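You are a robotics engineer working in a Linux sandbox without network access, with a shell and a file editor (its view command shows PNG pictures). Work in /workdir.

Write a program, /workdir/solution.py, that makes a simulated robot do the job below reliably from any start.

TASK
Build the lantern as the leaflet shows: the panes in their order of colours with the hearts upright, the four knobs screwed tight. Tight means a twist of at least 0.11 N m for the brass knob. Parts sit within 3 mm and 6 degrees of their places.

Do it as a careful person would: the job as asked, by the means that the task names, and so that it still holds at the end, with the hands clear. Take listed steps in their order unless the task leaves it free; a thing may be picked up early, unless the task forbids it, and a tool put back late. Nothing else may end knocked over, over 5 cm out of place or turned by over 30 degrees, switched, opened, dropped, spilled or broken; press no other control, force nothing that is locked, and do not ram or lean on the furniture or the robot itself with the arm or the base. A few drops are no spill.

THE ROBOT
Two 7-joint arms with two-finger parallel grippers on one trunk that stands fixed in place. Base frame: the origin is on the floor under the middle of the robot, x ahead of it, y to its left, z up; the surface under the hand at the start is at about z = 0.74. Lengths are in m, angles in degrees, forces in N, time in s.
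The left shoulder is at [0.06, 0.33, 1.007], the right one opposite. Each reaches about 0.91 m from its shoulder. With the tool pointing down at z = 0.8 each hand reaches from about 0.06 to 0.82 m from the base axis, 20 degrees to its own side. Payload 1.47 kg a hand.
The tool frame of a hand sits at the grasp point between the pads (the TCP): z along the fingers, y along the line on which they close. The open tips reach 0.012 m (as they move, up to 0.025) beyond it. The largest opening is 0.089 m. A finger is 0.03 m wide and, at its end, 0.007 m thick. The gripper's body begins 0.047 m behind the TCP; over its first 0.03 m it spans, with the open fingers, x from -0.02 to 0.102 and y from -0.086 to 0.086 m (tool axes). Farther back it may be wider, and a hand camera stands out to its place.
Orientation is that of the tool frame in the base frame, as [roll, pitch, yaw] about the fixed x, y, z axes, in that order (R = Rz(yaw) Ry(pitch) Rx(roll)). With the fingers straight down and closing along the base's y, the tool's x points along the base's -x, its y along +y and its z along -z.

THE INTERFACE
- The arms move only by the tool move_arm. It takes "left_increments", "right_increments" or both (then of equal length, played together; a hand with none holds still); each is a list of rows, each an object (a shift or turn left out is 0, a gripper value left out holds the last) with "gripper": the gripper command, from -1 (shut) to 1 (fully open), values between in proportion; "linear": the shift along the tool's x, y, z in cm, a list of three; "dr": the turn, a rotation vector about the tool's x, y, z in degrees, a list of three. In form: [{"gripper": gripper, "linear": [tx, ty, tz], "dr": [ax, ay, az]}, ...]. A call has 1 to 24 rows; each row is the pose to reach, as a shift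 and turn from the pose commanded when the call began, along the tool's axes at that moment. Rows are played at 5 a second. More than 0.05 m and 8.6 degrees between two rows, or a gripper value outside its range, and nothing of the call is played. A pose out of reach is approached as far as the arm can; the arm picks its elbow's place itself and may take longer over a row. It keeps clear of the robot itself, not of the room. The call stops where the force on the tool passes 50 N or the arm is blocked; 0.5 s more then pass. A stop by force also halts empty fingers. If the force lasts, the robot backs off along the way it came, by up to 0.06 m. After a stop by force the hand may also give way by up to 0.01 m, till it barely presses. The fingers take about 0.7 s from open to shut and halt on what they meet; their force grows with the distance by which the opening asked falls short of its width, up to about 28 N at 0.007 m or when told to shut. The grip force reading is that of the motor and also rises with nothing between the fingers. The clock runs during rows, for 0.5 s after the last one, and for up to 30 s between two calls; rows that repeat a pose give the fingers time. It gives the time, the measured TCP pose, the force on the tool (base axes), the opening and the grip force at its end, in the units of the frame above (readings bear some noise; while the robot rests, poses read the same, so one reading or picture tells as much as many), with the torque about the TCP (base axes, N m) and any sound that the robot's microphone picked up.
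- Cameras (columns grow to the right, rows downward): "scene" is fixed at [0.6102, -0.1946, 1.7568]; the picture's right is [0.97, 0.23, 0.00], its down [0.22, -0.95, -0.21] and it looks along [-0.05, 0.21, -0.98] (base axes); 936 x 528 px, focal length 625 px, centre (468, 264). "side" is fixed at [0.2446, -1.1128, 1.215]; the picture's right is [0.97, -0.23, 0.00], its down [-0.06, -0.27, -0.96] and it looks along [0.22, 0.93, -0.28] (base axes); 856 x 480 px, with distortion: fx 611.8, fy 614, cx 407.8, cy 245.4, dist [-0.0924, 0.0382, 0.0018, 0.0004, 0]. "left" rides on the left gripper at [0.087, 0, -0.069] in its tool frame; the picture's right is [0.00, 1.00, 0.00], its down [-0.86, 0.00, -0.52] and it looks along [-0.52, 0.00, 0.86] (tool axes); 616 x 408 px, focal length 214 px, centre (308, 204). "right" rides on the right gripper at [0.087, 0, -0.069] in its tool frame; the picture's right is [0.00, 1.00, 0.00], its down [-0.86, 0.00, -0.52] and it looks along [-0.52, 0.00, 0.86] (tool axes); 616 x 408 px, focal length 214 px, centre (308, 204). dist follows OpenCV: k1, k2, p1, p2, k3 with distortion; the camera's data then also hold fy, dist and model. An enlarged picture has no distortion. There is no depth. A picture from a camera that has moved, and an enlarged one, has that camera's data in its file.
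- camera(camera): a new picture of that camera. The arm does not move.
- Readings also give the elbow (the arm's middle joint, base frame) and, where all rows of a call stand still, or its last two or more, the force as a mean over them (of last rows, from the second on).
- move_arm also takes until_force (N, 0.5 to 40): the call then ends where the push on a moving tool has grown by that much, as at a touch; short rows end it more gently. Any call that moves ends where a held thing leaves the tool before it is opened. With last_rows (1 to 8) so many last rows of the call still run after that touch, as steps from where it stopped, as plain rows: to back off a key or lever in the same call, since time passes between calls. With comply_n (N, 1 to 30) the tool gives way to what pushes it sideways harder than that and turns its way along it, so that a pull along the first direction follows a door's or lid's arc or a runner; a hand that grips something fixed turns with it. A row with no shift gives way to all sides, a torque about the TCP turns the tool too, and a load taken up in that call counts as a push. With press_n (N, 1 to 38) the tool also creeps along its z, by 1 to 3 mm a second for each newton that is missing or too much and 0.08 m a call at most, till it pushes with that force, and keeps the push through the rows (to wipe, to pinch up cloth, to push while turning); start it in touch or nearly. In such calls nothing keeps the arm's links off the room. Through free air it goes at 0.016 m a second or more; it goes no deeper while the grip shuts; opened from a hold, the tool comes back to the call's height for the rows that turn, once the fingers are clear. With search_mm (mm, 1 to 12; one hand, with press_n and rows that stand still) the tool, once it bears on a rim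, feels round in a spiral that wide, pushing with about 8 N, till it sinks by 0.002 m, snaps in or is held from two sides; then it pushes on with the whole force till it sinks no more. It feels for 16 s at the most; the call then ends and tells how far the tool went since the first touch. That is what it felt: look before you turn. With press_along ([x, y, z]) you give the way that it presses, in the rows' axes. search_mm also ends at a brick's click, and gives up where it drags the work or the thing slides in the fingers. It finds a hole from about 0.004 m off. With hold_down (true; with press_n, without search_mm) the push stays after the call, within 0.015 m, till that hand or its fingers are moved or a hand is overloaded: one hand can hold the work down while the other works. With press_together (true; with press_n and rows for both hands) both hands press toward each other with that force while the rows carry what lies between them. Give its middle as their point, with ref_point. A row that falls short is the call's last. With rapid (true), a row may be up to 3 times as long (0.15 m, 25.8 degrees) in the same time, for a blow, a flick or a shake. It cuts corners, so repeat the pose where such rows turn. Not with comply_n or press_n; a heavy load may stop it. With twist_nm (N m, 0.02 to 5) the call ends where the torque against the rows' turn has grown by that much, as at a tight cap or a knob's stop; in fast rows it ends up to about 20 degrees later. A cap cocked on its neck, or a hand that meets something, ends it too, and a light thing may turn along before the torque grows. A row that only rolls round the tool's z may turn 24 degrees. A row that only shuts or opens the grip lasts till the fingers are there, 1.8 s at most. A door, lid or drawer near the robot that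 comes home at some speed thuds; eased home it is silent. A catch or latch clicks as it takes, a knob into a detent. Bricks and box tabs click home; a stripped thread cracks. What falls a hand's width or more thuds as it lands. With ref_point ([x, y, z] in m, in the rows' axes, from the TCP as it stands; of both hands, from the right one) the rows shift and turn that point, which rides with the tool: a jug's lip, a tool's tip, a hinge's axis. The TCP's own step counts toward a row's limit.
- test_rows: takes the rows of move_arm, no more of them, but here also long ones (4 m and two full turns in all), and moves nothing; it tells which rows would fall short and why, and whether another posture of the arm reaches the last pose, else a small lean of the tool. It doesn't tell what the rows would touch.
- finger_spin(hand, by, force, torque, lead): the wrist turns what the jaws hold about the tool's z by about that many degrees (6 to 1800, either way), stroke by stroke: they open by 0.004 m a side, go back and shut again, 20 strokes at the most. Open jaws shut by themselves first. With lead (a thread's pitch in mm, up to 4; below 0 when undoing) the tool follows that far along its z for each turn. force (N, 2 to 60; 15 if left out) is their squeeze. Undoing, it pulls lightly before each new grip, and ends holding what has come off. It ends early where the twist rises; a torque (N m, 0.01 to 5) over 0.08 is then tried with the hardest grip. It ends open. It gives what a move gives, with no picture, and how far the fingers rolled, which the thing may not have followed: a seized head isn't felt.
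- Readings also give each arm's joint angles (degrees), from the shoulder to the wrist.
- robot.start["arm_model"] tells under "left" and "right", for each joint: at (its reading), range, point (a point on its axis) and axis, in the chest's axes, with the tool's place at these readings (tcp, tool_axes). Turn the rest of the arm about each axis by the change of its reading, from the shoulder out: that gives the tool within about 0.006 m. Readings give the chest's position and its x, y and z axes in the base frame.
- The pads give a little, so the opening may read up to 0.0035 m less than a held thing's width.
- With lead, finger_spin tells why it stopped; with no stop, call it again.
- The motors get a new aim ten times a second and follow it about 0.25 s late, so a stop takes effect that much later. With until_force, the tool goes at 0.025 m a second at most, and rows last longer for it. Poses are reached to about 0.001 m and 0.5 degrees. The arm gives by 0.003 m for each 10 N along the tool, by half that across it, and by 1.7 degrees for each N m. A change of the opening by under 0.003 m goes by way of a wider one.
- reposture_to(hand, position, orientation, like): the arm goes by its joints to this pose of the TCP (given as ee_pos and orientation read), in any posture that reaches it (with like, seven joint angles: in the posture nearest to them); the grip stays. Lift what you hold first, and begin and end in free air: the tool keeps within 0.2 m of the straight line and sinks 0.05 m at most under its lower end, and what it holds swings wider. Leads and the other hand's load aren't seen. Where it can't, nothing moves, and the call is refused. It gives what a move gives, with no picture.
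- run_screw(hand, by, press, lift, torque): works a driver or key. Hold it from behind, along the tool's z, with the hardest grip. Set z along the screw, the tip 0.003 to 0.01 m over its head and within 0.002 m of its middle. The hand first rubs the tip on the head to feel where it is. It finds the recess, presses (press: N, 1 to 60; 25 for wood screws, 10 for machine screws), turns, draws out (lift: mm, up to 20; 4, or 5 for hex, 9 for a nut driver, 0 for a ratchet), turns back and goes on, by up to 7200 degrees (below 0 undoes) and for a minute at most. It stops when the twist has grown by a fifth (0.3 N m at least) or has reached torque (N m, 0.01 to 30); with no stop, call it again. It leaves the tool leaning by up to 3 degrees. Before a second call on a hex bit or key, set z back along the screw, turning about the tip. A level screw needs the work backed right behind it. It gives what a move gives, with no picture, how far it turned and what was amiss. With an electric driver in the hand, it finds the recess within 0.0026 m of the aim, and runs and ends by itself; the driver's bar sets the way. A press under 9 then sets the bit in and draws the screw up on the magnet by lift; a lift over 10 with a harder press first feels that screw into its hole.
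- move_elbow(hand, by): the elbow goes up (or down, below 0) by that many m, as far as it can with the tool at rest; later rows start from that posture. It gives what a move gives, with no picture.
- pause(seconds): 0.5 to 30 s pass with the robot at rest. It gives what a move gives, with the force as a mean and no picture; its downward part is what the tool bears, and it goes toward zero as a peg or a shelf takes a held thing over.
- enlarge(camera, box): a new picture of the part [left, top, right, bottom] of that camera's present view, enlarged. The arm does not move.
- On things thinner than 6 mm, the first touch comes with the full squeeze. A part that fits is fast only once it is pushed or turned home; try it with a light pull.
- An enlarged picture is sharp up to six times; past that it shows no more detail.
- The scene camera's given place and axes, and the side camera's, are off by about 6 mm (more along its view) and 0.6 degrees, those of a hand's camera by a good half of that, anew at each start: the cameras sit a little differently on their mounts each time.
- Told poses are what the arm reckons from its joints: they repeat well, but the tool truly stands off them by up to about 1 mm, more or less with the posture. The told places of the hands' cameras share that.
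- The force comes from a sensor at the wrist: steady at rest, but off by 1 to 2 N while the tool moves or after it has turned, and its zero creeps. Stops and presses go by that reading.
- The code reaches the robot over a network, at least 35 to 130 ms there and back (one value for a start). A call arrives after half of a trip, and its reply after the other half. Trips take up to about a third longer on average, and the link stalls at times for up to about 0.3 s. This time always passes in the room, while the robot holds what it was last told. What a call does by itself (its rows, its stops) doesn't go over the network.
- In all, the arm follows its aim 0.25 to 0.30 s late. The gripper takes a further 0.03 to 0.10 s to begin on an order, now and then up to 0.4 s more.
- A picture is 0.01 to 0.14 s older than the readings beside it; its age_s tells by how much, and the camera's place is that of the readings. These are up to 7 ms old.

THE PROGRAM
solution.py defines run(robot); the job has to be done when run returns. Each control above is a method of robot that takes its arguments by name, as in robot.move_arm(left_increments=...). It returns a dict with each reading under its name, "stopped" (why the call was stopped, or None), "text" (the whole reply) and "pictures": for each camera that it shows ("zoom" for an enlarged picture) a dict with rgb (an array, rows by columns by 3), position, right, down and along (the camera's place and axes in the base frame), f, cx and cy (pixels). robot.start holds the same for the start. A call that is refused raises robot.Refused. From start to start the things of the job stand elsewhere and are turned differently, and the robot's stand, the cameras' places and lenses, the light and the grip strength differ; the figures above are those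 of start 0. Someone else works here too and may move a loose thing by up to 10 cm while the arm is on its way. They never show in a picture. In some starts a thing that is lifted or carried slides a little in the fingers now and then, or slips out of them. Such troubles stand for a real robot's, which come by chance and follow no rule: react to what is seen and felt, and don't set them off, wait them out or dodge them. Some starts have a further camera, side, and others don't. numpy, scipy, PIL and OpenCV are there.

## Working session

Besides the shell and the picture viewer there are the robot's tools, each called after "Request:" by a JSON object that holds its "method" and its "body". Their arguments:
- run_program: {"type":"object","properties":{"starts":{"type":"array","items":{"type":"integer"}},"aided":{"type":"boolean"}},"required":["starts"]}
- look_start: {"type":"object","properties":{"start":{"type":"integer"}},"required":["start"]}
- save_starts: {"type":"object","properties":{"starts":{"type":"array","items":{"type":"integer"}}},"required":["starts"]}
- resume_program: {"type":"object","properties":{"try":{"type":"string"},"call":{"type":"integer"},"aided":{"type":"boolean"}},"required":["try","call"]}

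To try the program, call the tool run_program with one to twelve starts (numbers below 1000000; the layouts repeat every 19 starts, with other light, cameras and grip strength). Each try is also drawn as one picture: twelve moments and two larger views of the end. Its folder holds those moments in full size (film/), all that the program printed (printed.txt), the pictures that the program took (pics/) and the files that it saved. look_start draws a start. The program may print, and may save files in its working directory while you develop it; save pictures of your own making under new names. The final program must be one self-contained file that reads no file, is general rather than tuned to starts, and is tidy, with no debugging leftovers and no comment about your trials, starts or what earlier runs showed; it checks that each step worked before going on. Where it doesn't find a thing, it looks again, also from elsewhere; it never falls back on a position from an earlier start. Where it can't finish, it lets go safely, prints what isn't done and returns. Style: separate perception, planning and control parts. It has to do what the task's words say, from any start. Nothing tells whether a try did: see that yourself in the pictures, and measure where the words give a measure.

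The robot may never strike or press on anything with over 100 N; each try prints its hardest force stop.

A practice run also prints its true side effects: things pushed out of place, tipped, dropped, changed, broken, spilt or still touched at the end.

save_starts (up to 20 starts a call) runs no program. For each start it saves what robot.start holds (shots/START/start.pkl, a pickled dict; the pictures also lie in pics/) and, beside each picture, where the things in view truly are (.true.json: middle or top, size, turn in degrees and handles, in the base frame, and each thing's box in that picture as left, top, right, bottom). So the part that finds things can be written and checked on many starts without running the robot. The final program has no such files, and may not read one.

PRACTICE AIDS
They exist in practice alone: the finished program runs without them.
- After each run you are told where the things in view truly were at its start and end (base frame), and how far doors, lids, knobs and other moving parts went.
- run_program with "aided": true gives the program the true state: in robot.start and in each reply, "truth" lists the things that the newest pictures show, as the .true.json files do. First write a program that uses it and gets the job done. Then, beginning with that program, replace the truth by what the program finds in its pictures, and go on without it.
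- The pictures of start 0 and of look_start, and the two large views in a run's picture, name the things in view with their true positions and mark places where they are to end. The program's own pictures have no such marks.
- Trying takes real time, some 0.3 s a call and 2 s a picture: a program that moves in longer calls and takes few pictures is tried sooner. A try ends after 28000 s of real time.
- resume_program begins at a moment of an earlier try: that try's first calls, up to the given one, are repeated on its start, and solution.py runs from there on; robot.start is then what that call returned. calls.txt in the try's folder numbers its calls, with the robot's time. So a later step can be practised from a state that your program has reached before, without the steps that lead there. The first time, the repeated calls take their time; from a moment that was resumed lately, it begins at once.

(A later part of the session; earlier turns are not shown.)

View /workdir/v/a.png

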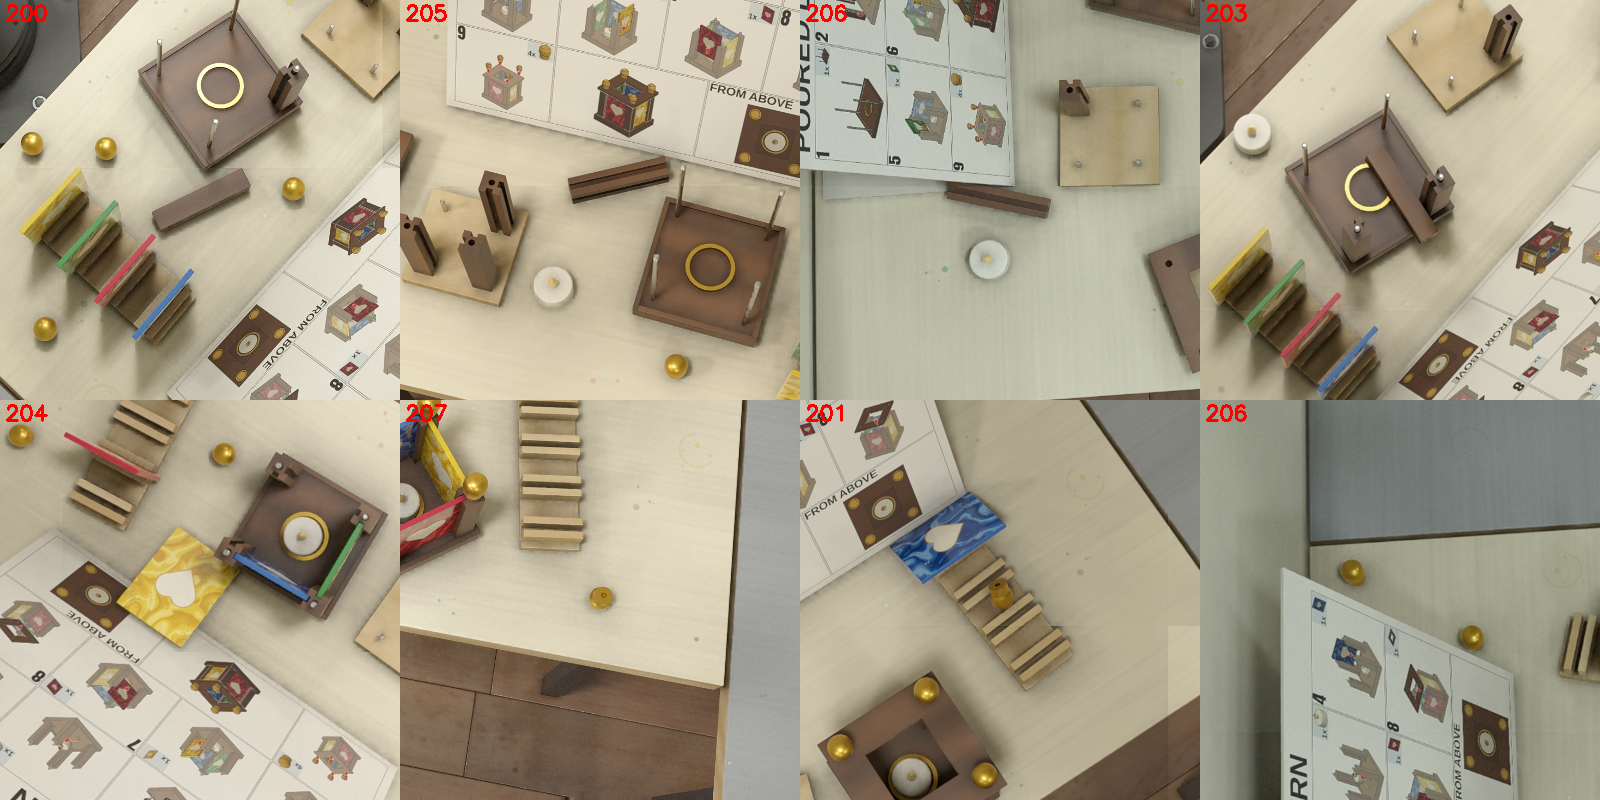

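```bash
cd /workdir; ls; wc -l src/*; cat build.sh; cat src/60_job.py
```

```text
build.sh
dev
mkresume.py
mont.py
pics
rep.py
runs
shots
solution.py
src
start0
v
   116 src/00_head.py
   225 src/10_models.py
   375 src/20_perception.py
   277 src/25_finding.py
    64 src/27_cameras.py
    58 src/30_arm.py
   354 src/35_planning.py
   178 src/40_control.py
   345 src/50_skills.py
   145 src/55_fitting.py
   381 src/60_job.py
  2518 total
#!/bin/bash
cd /workdir
python3 - "$@" <<'P'
import sys,glob
parts=[open(f).read().strip('\n') for f in sorted(glob.glob('src/*.py'))+sys.argv[1:]]
open('solution.py','w').write('\n\n\n'.join(parts)+'\n')
P
python3 -m py_compile solution.py; rm -rf __pycache__
# ======================================================================================================================
# The job
# ======================================================================================================================

class Job:
    def __init__(self, robot):
        self.worker = Worker(robot)
        self.bench, self.steps = self.worker.bench, leaflet_steps()
        self.tight = set()

    def missing(self, shape):
        return sum(slot.shape is shape and slot.name not in self.bench.built for slot in self.steps)

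    # Getting to know the table

    def get_ready(self):
        """Find the base, learn the cameras' mounts from it, and find everything else."""
        worker, bench = self.worker, self.bench
        overviews = worker.overviews()
        view = next(overviews)
        sighting = find_base_roughly(view, table_places(table_outline(view), 5 * MM), 5 * MM, 15 * MM)
        elsewhere = (find_base_roughly(other, level_grid(*WORK_AREA, 6 * MM), 6 * MM, 5 * MM) for other in overviews)
        found = sighting or next(filter(None, elsewhere), None)
        if not found:
            raise Trouble("the base was not found")
        bench.base = Thing(BASE, upright(*found.pose[:2, 3], TABLE_Z, wrap(yaw_of(found.pose), 90)))
        for side in reversed(SIDES):
            self.calibrate_hand(side)
        if sighting and apart(sighting.pose, bench.base.pose) < 40 * MM:
            change, _ = calibrate([view], [sighting], SceneCamera.MOUNT_SPREADS, bench.base, 0.3 * MM)
            worker.scene.mount, view = worker.scene.mount @ change, view.remounted(change)
        bench.table = table_outline(view)
        bench.leaflet = find_leaflet(view, bench.table)
        self.take_stock(view)

    def calibrate_hand(self, side):
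        worker, bench, camera = self.worker, self.bench, self.worker.cameras[side]
        views, sightings = [], []
        for roll in HANDEDNESS[side] * np.array([125, 5, -115]):
            outward = azimuth(side, bench.base.pose[:3, 3])
            position = at_height(moved(bench.base.pose, -45 * MM * toward(outward)), bench.skyline + 45 * MM)[:3, 3]
            worker.travel(within_reach(side, tool_down(position, outward + roll), 15 * MM), side, WIDEST, rest=3)
            if camera.white is None:
                camera.white = camera.view().white
            doubt = 15 * MM if sightings else 40 * MM
            view = camera.view([bench.base], doubt)
            sighting = find_base_roughly(view, places_near(bench.base.pose, doubt, 3 * MM), 3 * MM, 5 * MM)
            if not sighting:
                raise Lost("the base is not where it was seen")
            sighting = turned_like(sighting, bench.base.pose)
            bench.base = Thing(BASE, upright(*sighting.pose[:2, 3], TABLE_Z, yaw_of(sighting.pose)))
            views.append(view)
            sightings.append(sighting)
        change, base = calibrate(views, sightings, HandCamera.MOUNT_SPREADS, bench.base, 10 * MM)
        if base.support < SURE:
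            raise Trouble(f"the views of the {side} camera don't agree")
        camera.mount, bench.base = camera.mount @ change, base

    def take_stock(self, view):
        """Find all loose parts, and the holders under them, in a view of the whole table."""
        bench = self.bench
        bench.loose = []

        def find(shape, step, count):
            places = table_places(bench.table, step, [thing for thing in (bench.leaflet, bench.base) if thing])
            return find_standing(view, shape, places, step, bench.things(but=bench.holders), count)[:count]

        def hold(holder):
            bench.holders = [thing for thing in bench.holders if thing.shape is not holder.shape] + [holder]

        if self.missing(ROOF):
            for roof in find(ROOF, 5 * MM, 1):
                bench.loose.append(roof)
                hold(Thing(REST, at_height(roof.pose, TABLE_Z)))
        stands = find(FULL_STAND, 4 * MM, 1) if self.missing(POST) == 4 else []
        if stands:
            hold(Thing(STAND, at_height(stands[0].pose, TABLE_Z)))
            bench.loose += [Thing(POST, stands[0].pose @ upright(*peg, POST.foot), stands[0].support)
                            for peg in rectangle(PEG_OFFSET, PEG_OFFSET)]
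        for shape in (POST, *PANES.values(), KNOB, LIGHT)[len(stands):]:
            if self.missing(shape):
                bench.loose += find(shape, 3 * MM, self.missing(shape))
        panes = [thing for thing in bench.loose if thing.shape in PANES.values()]
        if len(panes) == 4:
            hold(rack_under(panes))
        for thing in bench.loose:
            thing.pose = at_height(thing.pose, TABLE_Z + thing.shape.foot)

    def survey(self, sought):
        """Find everything anew. A part of the sought shape is looked for in any pose, from elsewhere too if need be."""
        bench, overviews = self.bench, self.worker.overviews()
        view = next(overviews)
        bench.lantern = find_lantern(view, bench.lantern, table_places(bench.table, 5 * MM))
        self.take_stock(view)
        if sought and self.missing(sought):
            any(self.seek(sought, overview) for overview in itertools.chain([view], overviews))

    def seek(self, shape, view):
        """Complete the stock of one shape with parts that may have fallen. Returns whether it is complete."""
        bench, count = self.bench, self.missing(shape)
        found = [thing for thing in bench.loose if thing.shape is shape]
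        bench.loose = [thing for thing in bench.loose if thing.shape is not shape]
        ruled_out = [thing for thing in [*bench.built.values(), *bench.phantoms] if thing.shape is shape]

        def new(things):
            return [thing for thing in things if all(np.linalg.norm(thing.middle - other.middle) > 15 * MM
                                                     for other in ruled_out)]

        plain = [thing for thing in new(found) if thing.support > 0.85]
        if len(plain) < count:
            others = [*bench.built.values(), *plain]
            found += find_tumbled(view, shape, table_places(bench.table, 4 * MM), 4 * MM, TABLE_Z + 10 * MM, others, 24)
            for roof in (part for part in others if part.shape is ROOF):
                found += find_tumbled(view, shape, places_near(roof.pose, BASE_HALF, 4 * MM), 4 * MM,
                                      roof.pose[2, 3] + ROOF_THICKNESS, others, 6)
        found = distinct(plain + sorted(new(found), key=lambda thing: -thing.support), LIKELY, 20 * MM)[:count]
        bench.loose += [thing if thing in plain else Thing(shape, thing.pose) for thing in found]
        return len(found) == count

    def bring_base_near(self):
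        """Slide the base by its ring to where both hands reach its rods."""
        worker, bench = self.worker, self.bench
        for _ in range(4):
            slide = plan_base_slide(bench)
            if np.allclose(slide.goal, bench.base.pose):
                return
            if not slide.in_the_way:
                break
            thing = slide.in_the_way[0]
            worker.put_aside(thing, "left" if thing.shape is LIGHT else "right", [slide.swept])
        transfer = plan_transfer(bench, bench.base, like_poses(BASE, bench.base.pose), 0.1, worker.readiness)
        if transfer is None:
            return
        over = within_reach(transfer.side, at_height(transfer.pick, bench.skyline + 25 * MM))
        worker.travel(over, transfer.side, transfer.grasp.opening)
        hold = inverse(bench.base.pose) @ transfer.pick
        worker.look_at_lantern()
        worker.expect_free(worker.hand.go(raised(bench.base.pose @ hold, 20 * MM), step=STEADY))
        worker.close_on(bench.base.pose @ hold, transfer.grasp)
        worker.hand.go(slide.goal @ hold, step=5 * MM, until_force=8)
        bench.base = Thing(BASE, at_height(worker.hand.aim @ inverse(hold), TABLE_Z))
        worker.hand.grip(transfer.grasp.opening)
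        worker.rise()
        worker.look_at_lantern()
        if apart(bench.base.pose, slide.goal) > 10 * MM:
            raise Trouble("the base didn't slide all the way")

    # The leaflet's steps

    def fetch(self, slot):
        """Pick up a part for the slot. Returns the transfer, or None if the part turns out to be in its place.

        A part that has fallen, or that no hand can bring from where it is, is first moved to a handier place.
        """
        worker, bench, place = self.worker, self.bench, self.bench.place_of(slot)
        small = slot.shape in (KNOB, LIGHT)
        side = max(SIDES, key=lambda side: min(reach_margin(side, tool_down(place[:3, 3] + (0, 0, 0.06), 0)), 5 * MM)
                   + MM * (side == ("left" if slot.shape in (POST, LIGHT) else "right")))

        def plan(thing, pose=None):
            if thing.stands or not (small or slot.shape is POST):
                return plan_transfer(bench, thing, like_poses(slot.shape, place), slot.entry + SIGHTING_GAP,
                                     worker.readiness, (0,) if small else LEANS, None if small else bench.base.middle, pose)
            return None

        for _ in range(7):
            parts = [thing for thing in bench.loose if thing.shape is slot.shape]
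            if not parts:
                raise Lost(f"no {slot.shape.name} is in sight")
            for thing in parts:
                if not thing.support:
                    looking = worker.side_for(thing)
                    worker.locate(thing, looking, azimuth(looking, thing.middle) + HANDEDNESS[looking] * 100, WIDEST)
                if thing.stands and np.linalg.norm((thing.pose - self.expected(slot).pose)[:3, 3]) < 2.5 * MM:
                    bench.loose.remove(thing)
                    return None
            parts = [thing for thing in parts if not thing.stands] or parts
            rated = [(transfer.cost, thing) for thing, transfer in zip(parts, map(plan, parts)) if transfer]
            if rated:
                return worker.take(min(rated, key=lambda option: option[0])[1], plan)
            worker.put_aside(parts[0], side, useful=plan if slot.shape in PANES.values() else None)
        raise Trouble(f"no hand can bring the {slot.name} to its place")

    def expected(self, slot):
        """The slot's part as it should be by now: a knob stands higher till it is tight."""
        loose = slot.shape is KNOB and slot.name not in self.tight
        return Thing(slot.shape, raised(self.bench.place_of(slot), KNOB_TRAVEL * loose))

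    def sight(self, slot, in_base):
        """Hold the load over its place and see both in one picture. Returns the view, the lantern and the load."""
        worker, bench = self.worker, self.bench
        goal = bench.base.pose @ in_base
        over = at_height(goal, max(goal[2, 3] + slot.entry + SIGHTING_GAP, TABLE_Z + ROD_TOP + 10 * MM))
        if slot.shape in PANES.values():
            over = moved(over, 14 * MM * over[:3, 1] * np.sign(over[:3, 1] @ (SHOULDERS[worker.side] - over[:3, 3])))
        tool = within_reach(worker.side, worker.tool_for(over))
        worker.travel(worker.beside(tool) if slot.shape is ROOF or worker.load.grasp.drop else tool, rest=3)
        view, held = worker.look_at_load(bench.lantern)
        if held.pose[2, 3] < over[2, 3] - 6 * MM:
            worker.expect_free(worker.hand.go(raised(worker.hand.aim, over[2, 3] - held.pose[2, 3]), step=GENTLE, rest=3))
            view, held = worker.look_at_load(bench.lantern)
        return view, worker.track_lantern(view, [held]), held

    def put_in(self, slot, transfer):
        """Fit the held part into its slot."""
        worker, bench, place = self.worker, self.bench, transfer.place
        if slot.shape is KNOB:
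            place = tool_down(place[:3, 3], azimuth(worker.side, place[:3, 3]) + MOST_ROLL)
        in_base = inverse(bench.base.pose) @ place @ inverse(transfer.grasp.pose)
        for _ in range(3):
            view, lantern, held = self.sight(slot, in_base)
            goal = lantern[0].pose @ in_base
            try:
                if slot.shape is KNOB:
                    return self.start_knob(slot, goal)
                if slot.shape in PANES.values():
                    return slide_in(worker, goal, *find_grooves(view, lantern, goal, [held]))
                return thread_on(worker, slot, goal)
            except Trouble as trouble:
                if not worker.load:
                    raise
                print(f"Trying again: {trouble}.")
        raise Trouble(f"the {slot.name} doesn't fit as it is held")

    def start_knob(self, slot, goal):
        """Once its thread may have caught, the knob counts as a part of the lantern and is never lifted."""
        worker = self.worker
        set_on_rod(worker, slot, goal)
        load, worker.load = worker.load, None
        self.bench.built[slot.name] = self.expected(slot)
        if not thread_catches(worker.hand):
            del self.bench.built[slot.name]
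            worker.load = load
            worker.check_load()
            raise Trouble("the knob's thread hasn't caught")

    def install(self, slot):
        felt = True
        if slot.name not in self.bench.built:
            transfer = self.fetch(slot)
            try:
                if transfer:
                    self.put_in(slot, transfer)
            except Slipped:
                felt = False
                if apart(self.worker.hand.pose, self.bench.place_of(slot)) > 40 * MM:
                    raise
            self.bench.built[slot.name] = self.expected(slot)
            self.worker.let_go()
        self.inspect(slot, felt)

    def inspect(self, slot, felt=True):
        """See that the part sits in its place, looking from up to three sides."""
        worker, bench = self.worker, self.bench

        def sits():
            view = worker.camera.view(bench.lantern, 8 * MM)
            try:
                lantern = worker.track_lantern(view)
            except Lost:
                return False
            part = lantern[1 + list(bench.built).index(slot.name)]
            return sits_in_place(view, part, [thing for thing in lantern if thing is not part] + worker.helping_hand, felt)

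        if worker.side and felt and sits():
            return
        side = worker.side_for(bench.base)
        for pose in worker.viewpoints(side, bench.built[slot.name], yaw_of(worker.hands[side].aim)):
            worker.travel(pose, side, 50 * MM)
            if sits():
                return
        del bench.built[slot.name]
        self.tight.discard(slot.name)
        raise Lost(f"the {slot.name} doesn't sit in its place")

    def square_posts(self):
        """A pane on its way in can turn a post on its rod: look from above, and push such posts square."""
        worker, bench = self.worker, self.bench
        side = worker.side_for(bench.base)
        for _ in range(6):
            outward = azimuth(side, bench.base.middle)
            yaw = outward + math.copysign(120, worker.hands[side].roll)
            yaw -= wrap(yaw - yaw_of(bench.base.pose), 90)
            over = tool_down((*(bench.base.middle - 60 * MM * toward(yaw))[:2], bench.skyline + 30 * MM), yaw)
            worker.travel(within_reach(side, over), side, 5 * MM, rest=3)
            view, lantern = worker.look_at_lantern()
            turns = [(abs(post_turn(view, post, [part for part in lantern if part is not post])), post)
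                     for post in lantern if post.shape is POST]
            turn, post = max(turns, key=lambda option: option[0])
            if turn < 3.7:
                return
            push_square(worker, post)
        if turn > 6:
            raise Trouble("a post stays turned on its rod")

    def tighten(self, slot):
        """Screw a knob tight with the hand on its side, while the other hand keeps the lantern from turning."""
        worker, bench = self.worker, self.bench
        if slot.name not in bench.built:
            self.install(slot)
        side, helper = SIDES if slot.pose[1, 3] > 0 else reversed(SIDES)
        if worker.helper != helper:
            knobs = [self.expected(other) for other in self.steps
                     if other.shape is KNOB and other.pose[1, 3] * slot.pose[1, 3] > 0]
            worker.steady(helper, plan_steadying(bench, helper, knobs))
        grasp = grasps_of(KNOB, (0,))[0]

        def hold():
            position = apply(bench.place_of(slot), grasp.pose[:3, 3]) + (0, 0, MM)
            return tool_down(position, azimuth(side, position) + MOST_ROLL - 8)

        worker.travel(within_reach(side, raised(hold(), 42 * MM)), side, grasp.opening)
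        self.inspect(slot)
        worker.travel(within_reach(side, raised(hold(), 42 * MM)), side, grasp.opening, rest=0)
        worker.close_on(hold(), grasp)
        screw_tight(worker, grasp.opening, hold)
        self.tight.add(slot.name)
        bench.built[slot.name] = self.expected(slot)
        worker.let_go()
        self.inspect(slot)

    # The whole

    def persist(self, step, *slots, tries=8):
        """Do a step. After a trouble, free the hand, look around if something is amiss, and do the step again."""
        bench, lost = self.bench, False
        for attempt in range(tries):
            try:
                if attempt:
                    self.worker.free_hand()
                    if (lost or attempt > 1) and bench.table is not None:
                        self.survey(slots[0].shape if slots else None)
                    if slots and slots[0].shape in PANES.values():
                        self.square_posts()
                    lost = False
                step(*slots)
                bench.phantoms = []
                return
            except Trouble as trouble:
                print(f"Trouble: {trouble}.")
                lost = lost or isinstance(trouble, Lost)
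                if attempt == tries - 1:
                    raise

    def prepare(self):
        for side, hand in self.worker.hands.items():
            hand.swing_to(parking_pose(side))
        self.persist(self.get_ready)
        self.persist(self.bring_base_near)

    def build(self):
        self.prepare()
        for slot in self.steps:
            if slot.name not in self.bench.built:
                if slot.shape is ROOF:
                    self.persist(self.square_posts, tries=3)
                self.persist(self.install, slot)
        for slot in sorted((slot for slot in self.steps if slot.shape is KNOB), key=lambda slot: slot.pose[1, 3] < 0):
            self.persist(self.tighten, slot)

    def finish(self):
        """Let go safely, take the hands away and tell what isn't done."""
        worker = self.worker
        for action in (worker.free_hand, worker.free_hand, worker.park, worker.park):
            try:
                action()
            except Trouble as trouble:
                print(f"Trouble: {trouble}.")
        undone = [f"the {slot.name} is not in place" for slot in self.steps if slot.name not in self.bench.built]
        undone += [f"the {name} is not tight" for name, part in self.bench.built.items()
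                   if part.shape is KNOB and name not in self.tight]
        print(f"Not done: {', '.join(undone)}." if undone else "The lantern is built and its four knobs are tight.")


def run(robot):
    job = Job(robot)
    try:
        job.build()
    except Exception as error:
        print(f"Giving up: {error!r}")
    job.finish()
```

```bash
cd /workdir; cat src/00_head.py src/10_models.py
```

```text
"""Build the lantern as its leaflet shows.

The steps: posts on the rods, tea light into the ring, the panes (blue, green, yellow, red), the roof frame, the
four knobs. The file has these parts: geometry, models of the parts, perception, planning, control and the job.
Lengths are in metres and angles in degrees; a pose is a 4 x 4 matrix in the robot's base frame.
"""
import itertools
import math
from collections import namedtuple
from functools import cached_property

import cv2
import numpy as np
from scipy.optimize import least_squares
from scipy.spatial.transform import Rotation

MM = 0.001
TABLE_Z = 0.74
SIDES = ("left", "right")


class Trouble(Exception):
    """A step has not worked."""


# ======================================================================================================================
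# Geometry
# ======================================================================================================================

def wrap(angle, period=360.0):
    return (angle + period / 2) % period - period / 2


def unit(vectors):
    return vectors / np.maximum(np.linalg.norm(vectors, axis=-1, keepdims=True), 1e-12)


def rigid(shift=(0, 0, 0), turn=(0, 0, 0)):
    """The pose with that position and that rotation vector."""
    pose = np.eye(4)
    pose[:3, :3] = cv2.Rodrigues(np.radians(np.asarray(turn, float)))[0]
    pose[:3, 3] = shift
    return pose


def upright(x, y, z, yaw=0.0):
    return rigid((x, y, z), (0, 0, yaw))


def tool_down(position, yaw):
    """A tool pose with the fingers straight down and the camera's side toward yaw."""
    return upright(*position, yaw) @ np.diag([1.0, -1.0, -1.0, 1.0])


def inverse(pose):
    return np.linalg.inv(pose)


def apply(pose, points):
    return np.asarray(points, float) @ pose[:3, :3].T + pose[:3, 3]


def moved(pose, shift=(0, 0, 0), turn=(0, 0, 0), about=None):
    """The pose turned about a point (its own origin if none is given) and shifted, along the outer frame's axes."""
    about = pose[:3, 3] if about is None else np.asarray(about, float)
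    return rigid(about + shift, turn) @ rigid(-about) @ pose


def raised(pose, by):
    return moved(pose, (0, 0, by))


def at_height(pose, z):
    return raised(pose, z - pose[2, 3])


def turn_of(pose):
    return Rotation.from_matrix(pose[:3, :3]).as_rotvec(degrees=True)


def bearing(vector):
    return math.degrees(math.atan2(vector[1], vector[0]))


def toward(yaw):
    return np.array([math.cos(math.radians(yaw)), math.sin(math.radians(yaw)), 0.0])


def lean_of(pose):
    """The level rotation vector by which the pose's z axis is off the vertical (upward or downward)."""
    axis = pose[:3, 2] * (1 if pose[2, 2] >= 0 else -1)
    hinge = np.array([-axis[1], axis[0], 0.0])
    return unit(hinge) * math.degrees(math.atan2(np.linalg.norm(hinge), axis[2]))


def tilt_of(pose):
    return math.degrees(math.acos(np.clip(pose[2, 2], -1, 1)))


def yaw_of(pose):
    return bearing(moved(pose, turn=-lean_of(pose))[:3, 0])


def apart(first, second):
    """The level distance between two poses."""
    return float(np.linalg.norm(first[:2, 3] - second[:2, 3]))


def hull_of(points):
    return cv2.convexHull(np.asarray(points, np.float32).reshape(-1, 2))[:, 0]


def depth_inside(outline, points):
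    """How far the points lie inside a convex outline."""
    sides, offsets = unit(np.roll(outline, -1, 0) - outline), np.asarray(points)[..., None, :2] - outline
    return (sides[:, 0] * offsets[..., 1] - sides[:, 1] * offsets[..., 0]).min(-1)
# ======================================================================================================================
# Models of the parts and of the gripper
# ======================================================================================================================

BASE_HALF, BASE_FLOOR, RING_RADIUS, RING_TOP = 61 * MM, 18 * MM, 24 * MM, 23.5 * MM
ROD_OFFSET, ROD_TOP = 45 * MM, 133 * MM
POST_WIDTH, POST_HEIGHT = 20 * MM, 100 * MM
PANE_WIDTH, PANE_THICKNESS, PANE_HEIGHT = 77 * MM, 5 * MM, 99 * MM
ROOF_WINDOW, ROOF_THICKNESS = 30 * MM, 8 * MM
KNOB_WIDTH, KNOB_HEIGHT = 22 * MM, 26 * MM
LIGHT_WIDTH = 37.5 * MM
LEAFLET_SLOPE = 59
PEG_OFFSET = 30 * MM
PAD_GIVE = 3 * MM


def rectangle(half_x, half_y):
    return [(half_x, half_y), (-half_x, half_y), (-half_x, -half_y), (half_x, -half_y)]


def circle(centre, radius, corners):
    angles = np.arange(corners) * 2 * math.pi / corners
    return np.asarray(centre) + radius * np.column_stack([np.cos(angles), np.sin(angles)])


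def box_corners(low, high):
    return np.array(list(itertools.product(*zip(low, high))), float)


class Shape:
    """What a thing looks like, in its own frame with z up from its foot. The builders take millimetres.

    edges: straight edges and chords of rims; rounds: convex turned pieces, whose outline depends on the view;
    blocks: boxes that make up its square pieces; core: points inside it that show its colour, the tint.
    """

    def __init__(self, name, tint, symmetry, foot=0.0):
        self.name, self.tint, self.symmetry, self.foot = name, tint, symmetry, foot * MM
        self.edges, self.rounds, self.blocks, self.core = [], [], [], np.zeros((0, 3))

    def rim(self, corners, *heights):
        for z in heights:
            points = [np.array([x, y, z]) * MM for x, y in corners]
            self.edges += zip(points, points[1:] + points[:1])
        return self

    def prism(self, corners, low, high):
        self.edges += [(np.array([x, y, low]) * MM, np.array([x, y, high]) * MM) for x, y in corners]
        return self.rim(corners, low, high)

    def block(self, low, high):
        self.blocks.append((np.array(low) * MM, np.array(high) * MM))
        return self

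    def frame(self, outer, inner, low, high):
        for near, far in ((-outer, -inner), (inner, outer)):
            self.block((near, -outer, low), (far, outer, high)).block((-outer, near, low), (outer, far, high))
        return self

    def turned(self, profile, centre=(0, 0), tinted=True):
        rings = [np.column_stack([circle(centre, radius, 48), np.full(48, z)]) for radius, z in profile]
        self.rounds.append((np.vstack(rings) * MM, tinted))
        return self

    def filled(self, places, heights):
        self.core = np.vstack([self.core, np.array([(x, y, z) for x, y in places for z in heights]) * MM])
        return self

    @cached_property
    def bulk(self):
        """Boxes that hold all of it."""
        return self.blocks + [(points.min(0), points.max(0)) for points, _ in self.rounds]

    @cached_property
    def corners(self):
        lows, highs = zip(*self.bulk)
        return box_corners(np.min(lows, 0), np.max(highs, 0))


def base_shape():
    shape = Shape("base", "wood", 90).prism(rectangle(61, 61), 3, 21).rim(rectangle(56, 56), 21)
    shape.block((-61, -61, 2), (61, 61, 18)).frame(61, 56, 2, 21)
    shape.rim(circle((0, 0), 24, 48), 23.5).rim(circle((0, 0), 20, 48), 23.5)
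    for rod in rectangle(45, 45):
        shape.turned([(2.2, 18), (2.2, 125), (2.4, 131.8), (1.6, 133)], rod, tinted=False)
    return shape.filled([*circle((0, 0), 8, 12), *circle((0, 0), 36, 12), *circle((0, 0), 53, 12)], [18])


def post_shape():
    """The grooves face +x and +y."""
    section = [(10, 10), (3, 10), (3, 6), (-3, 6), (-3, 10), (-10, 10), (-10, -10), (10, -10), (10, -3), (6, -3),
               (6, 3), (10, 3)]
    shape = Shape("post", "wood", 360, foot=12).prism(section, 0, 100).rim(circle((0, 0), 3, 16), 0, 100)
    for low, high in (((-10, -10), (6, 6)), ((-10, -10), (10, -3)), ((-10, -10), (-3, 10)), ((3, 3), (10, 10))):
        shape.block((*low, 0), (*high, 100))
    return shape.filled(rectangle(6.5, 6.5), range(20, 101, 20))


def notches_shape():
    """Only the mouths of a post's grooves in its top, which tell how it is turned."""
    shape = post_shape()
    shape.edges = [(np.array([*first, 100]) * MM, np.array([*second, 100]) * MM)
                   for notch in ([(3, 10), (3, 6), (-3, 6), (-3, 10)], [(10, 3), (6, 3), (6, -3), (10, -3)])
                   for first, second in zip(notch, notch[1:])]
    return shape


def plain_shape(like, half_x, half_y, height):
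    """A post or a pane as a mere box, which looks the same however it has fallen."""
    shape = Shape(like.name, like.tint, 180).prism(rectangle(half_x, half_y), 0, height)
    shape.block((-half_x, -half_y, 0), (half_x, half_y, height))
    return shape.filled([(-0.7 * half_x, 0), (0.7 * half_x, 0)], np.linspace(8, height - 8, 6))


def full_stand_shape():
    """The four posts on their stand."""
    shape = Shape("posts", "wood", 90)
    for x, y in rectangle(30, 30):
        shape.prism([(x + dx, y + dy) for dx, dy in rectangle(10, 10)], 12, 112)
        shape.block((x - 10, y - 10, 12), (x + 10, y + 10, 112)).filled([(x, y)], [40, 75, 110])
    return shape


def stand_shape():
    shape = Shape("post stand", None, 90).block((-50, -50, 0), (50, 50, 12))
    for x, y in rectangle(30, 30):
        shape.block((x - 3, y - 3, 12), (x + 3, y + 3, 34))
    return shape


def pane_shape(colour):
    shape = Shape(f"{colour} pane", colour, 180, foot=10).prism(rectangle(38.5, 2.5), 0, 99)
    return shape.block((-38.5, -2.5, 0), (38.5, 2.5, 99)).filled([(x, 0) for x in range(-33, 34, 6)], [85, 92, 98])


def roof_shape():
    shape = Shape("roof frame", "wood", 90, foot=20).frame(61, 30, 0, 8)
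    shape.prism(rectangle(61, 61), 0, 8).prism(rectangle(30, 30), 0, 8)
    for hole in rectangle(45, 45):
        shape.rim(circle(hole, 3.25, 12), 8)
    return shape.filled([*circle((0, 0), 50, 12), *rectangle(55, 55), *rectangle(36, 36)], [8])


def knob_shape():
    shape = Shape("knob", "brass", 0).turned([(9, 0), (9, 9)]).turned([(9, 9), (11, 11), (11, 20), (8, 24.3), (4, 26)])
    return shape.filled(circle((0, 0), 7, 8), [12, 20])


def light_shape():
    shape = Shape("tea light", "white", 0).turned([(19, 0), (19, 18), (18, 19.5)], tinted=False)
    shape.turned([(3, 20), (4.5, 26), (1, 38)], tinted=False)
    return shape.filled(circle((0, 0), 14, 16), [19])


def leaflet_shape():
    """The sheet with its ruled panels; x runs up the sheet from the middle of its lower edge."""
    shape = Shape("leaflet", "white", 360, foot=5).block((-2, -211, -60), (298, 211, 0))
    for low, high, right, left in ((-2, 298, -211, 211), (5, 266.5, -201.5, 201.5), (92, 179.5, -201.5, 201.5),
                                   (92, 266.5, -101, 101), (5, 92, -51.5, 101), (9, 78, -161, -92)):
        shape.rim([(low, right), (high, right), (high, left), (low, left)], 0)
    return shape.filled(list(itertools.product((20, 110, 195), (-190, -80, -10, 90, 190))), [0])


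BASE, POST, ROOF, KNOB, LIGHT = base_shape(), post_shape(), roof_shape(), knob_shape(), light_shape()
NOTCHES, FULL_STAND, LEAFLET = notches_shape(), full_stand_shape(), leaflet_shape()
PANES = {colour: pane_shape(colour) for colour in ("blue", "green", "yellow", "red")}
PLAIN = {POST: plain_shape(POST, 10, 10, 100), **{pane: plain_shape(pane, 38.5, 2.5, 99) for pane in PANES.values()}}
STAND = stand_shape()
RACK = Shape("pane rack", None, 180).block((-30, -85, 0), (30, 85, 28))
REST = Shape("roof rest", None, 90).block((-50, -50, 0), (50, 50, 20))


def tip_reach(opening):
    """How far the fingertips stand beyond the TCP: the fingers swing on links 55 mm long."""
    return math.sqrt(0.055 ** 2 - (opening / 2 - 0.009) ** 2) - 0.030


def gripper_shape(opening):
    """The gripper in the tool frame: fingers, their links, the body, the wrist and the box on its back."""
    shape = Shape("gripper", None, 360)
    tip, inner = tip_reach(opening) / MM, opening / 2 / MM
    for half_x, near, far, low, high in ((15, inner, inner + 7, tip - 11, tip), (16, inner, inner + 15, tip - 40, tip - 10),
                                         (16, inner, inner + 22, tip - 55, tip - 36), (9, inner, inner + 52, -85, tip - 46)):
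        shape.block((-half_x, near, low), (half_x, far, high)).block((-half_x, -far, low), (half_x, -near, high))
    shape.block((-28, -53, -80), (28, 53, -46)).block((-34, -53, -115), (34, 53, -80))
    shape.block((-39, -53, -170), (39, 53, -115)).block((-50, -53, -290), (50, 53, -170))
    return shape.block((-62, -18, -128), (-30, 18, -84))


HAND_CAMERA = Shape("hand camera", None, 360).block((70, -17, -110), (115, 17, -66)).block((30, -8, -135), (75, 8, -95))


class Thing:
    """A shape at a pose, with how well the pictures bear that out (0 to 1)."""

    def __init__(self, shape, pose, support=0.0):
        self.shape, self.pose, self.support = shape, pose, support

    @property
    def corners(self):
        return apply(self.pose, self.shape.corners)

    @property
    def middle(self):
        return self.corners.mean(0)

    @property
    def stands(self):
        return tilt_of(self.pose) < (4 if self.shape is ROOF else 8)

    def carried(self, motion):
        return Thing(self.shape, motion @ self.pose, self.support)

    def flipped(self):
        """A post, a pane or the roof frame end over end, filling the same space."""
        axis = unit(np.array([1.0, self.shape is POST, 0]))
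        return Thing(self.shape, self.pose @ rigid((0, 0, self.shape.corners[-1, 2]), 180 * axis), self.support)


def hand_at(tool, opening):
    return [Thing(gripper_shape(opening), tool), Thing(HAND_CAMERA, tool)]


def lowest_of(things):
    return min(apply(thing.pose, box_corners(*box))[:, 2].min() for thing in things for box in thing.shape.bulk)
```

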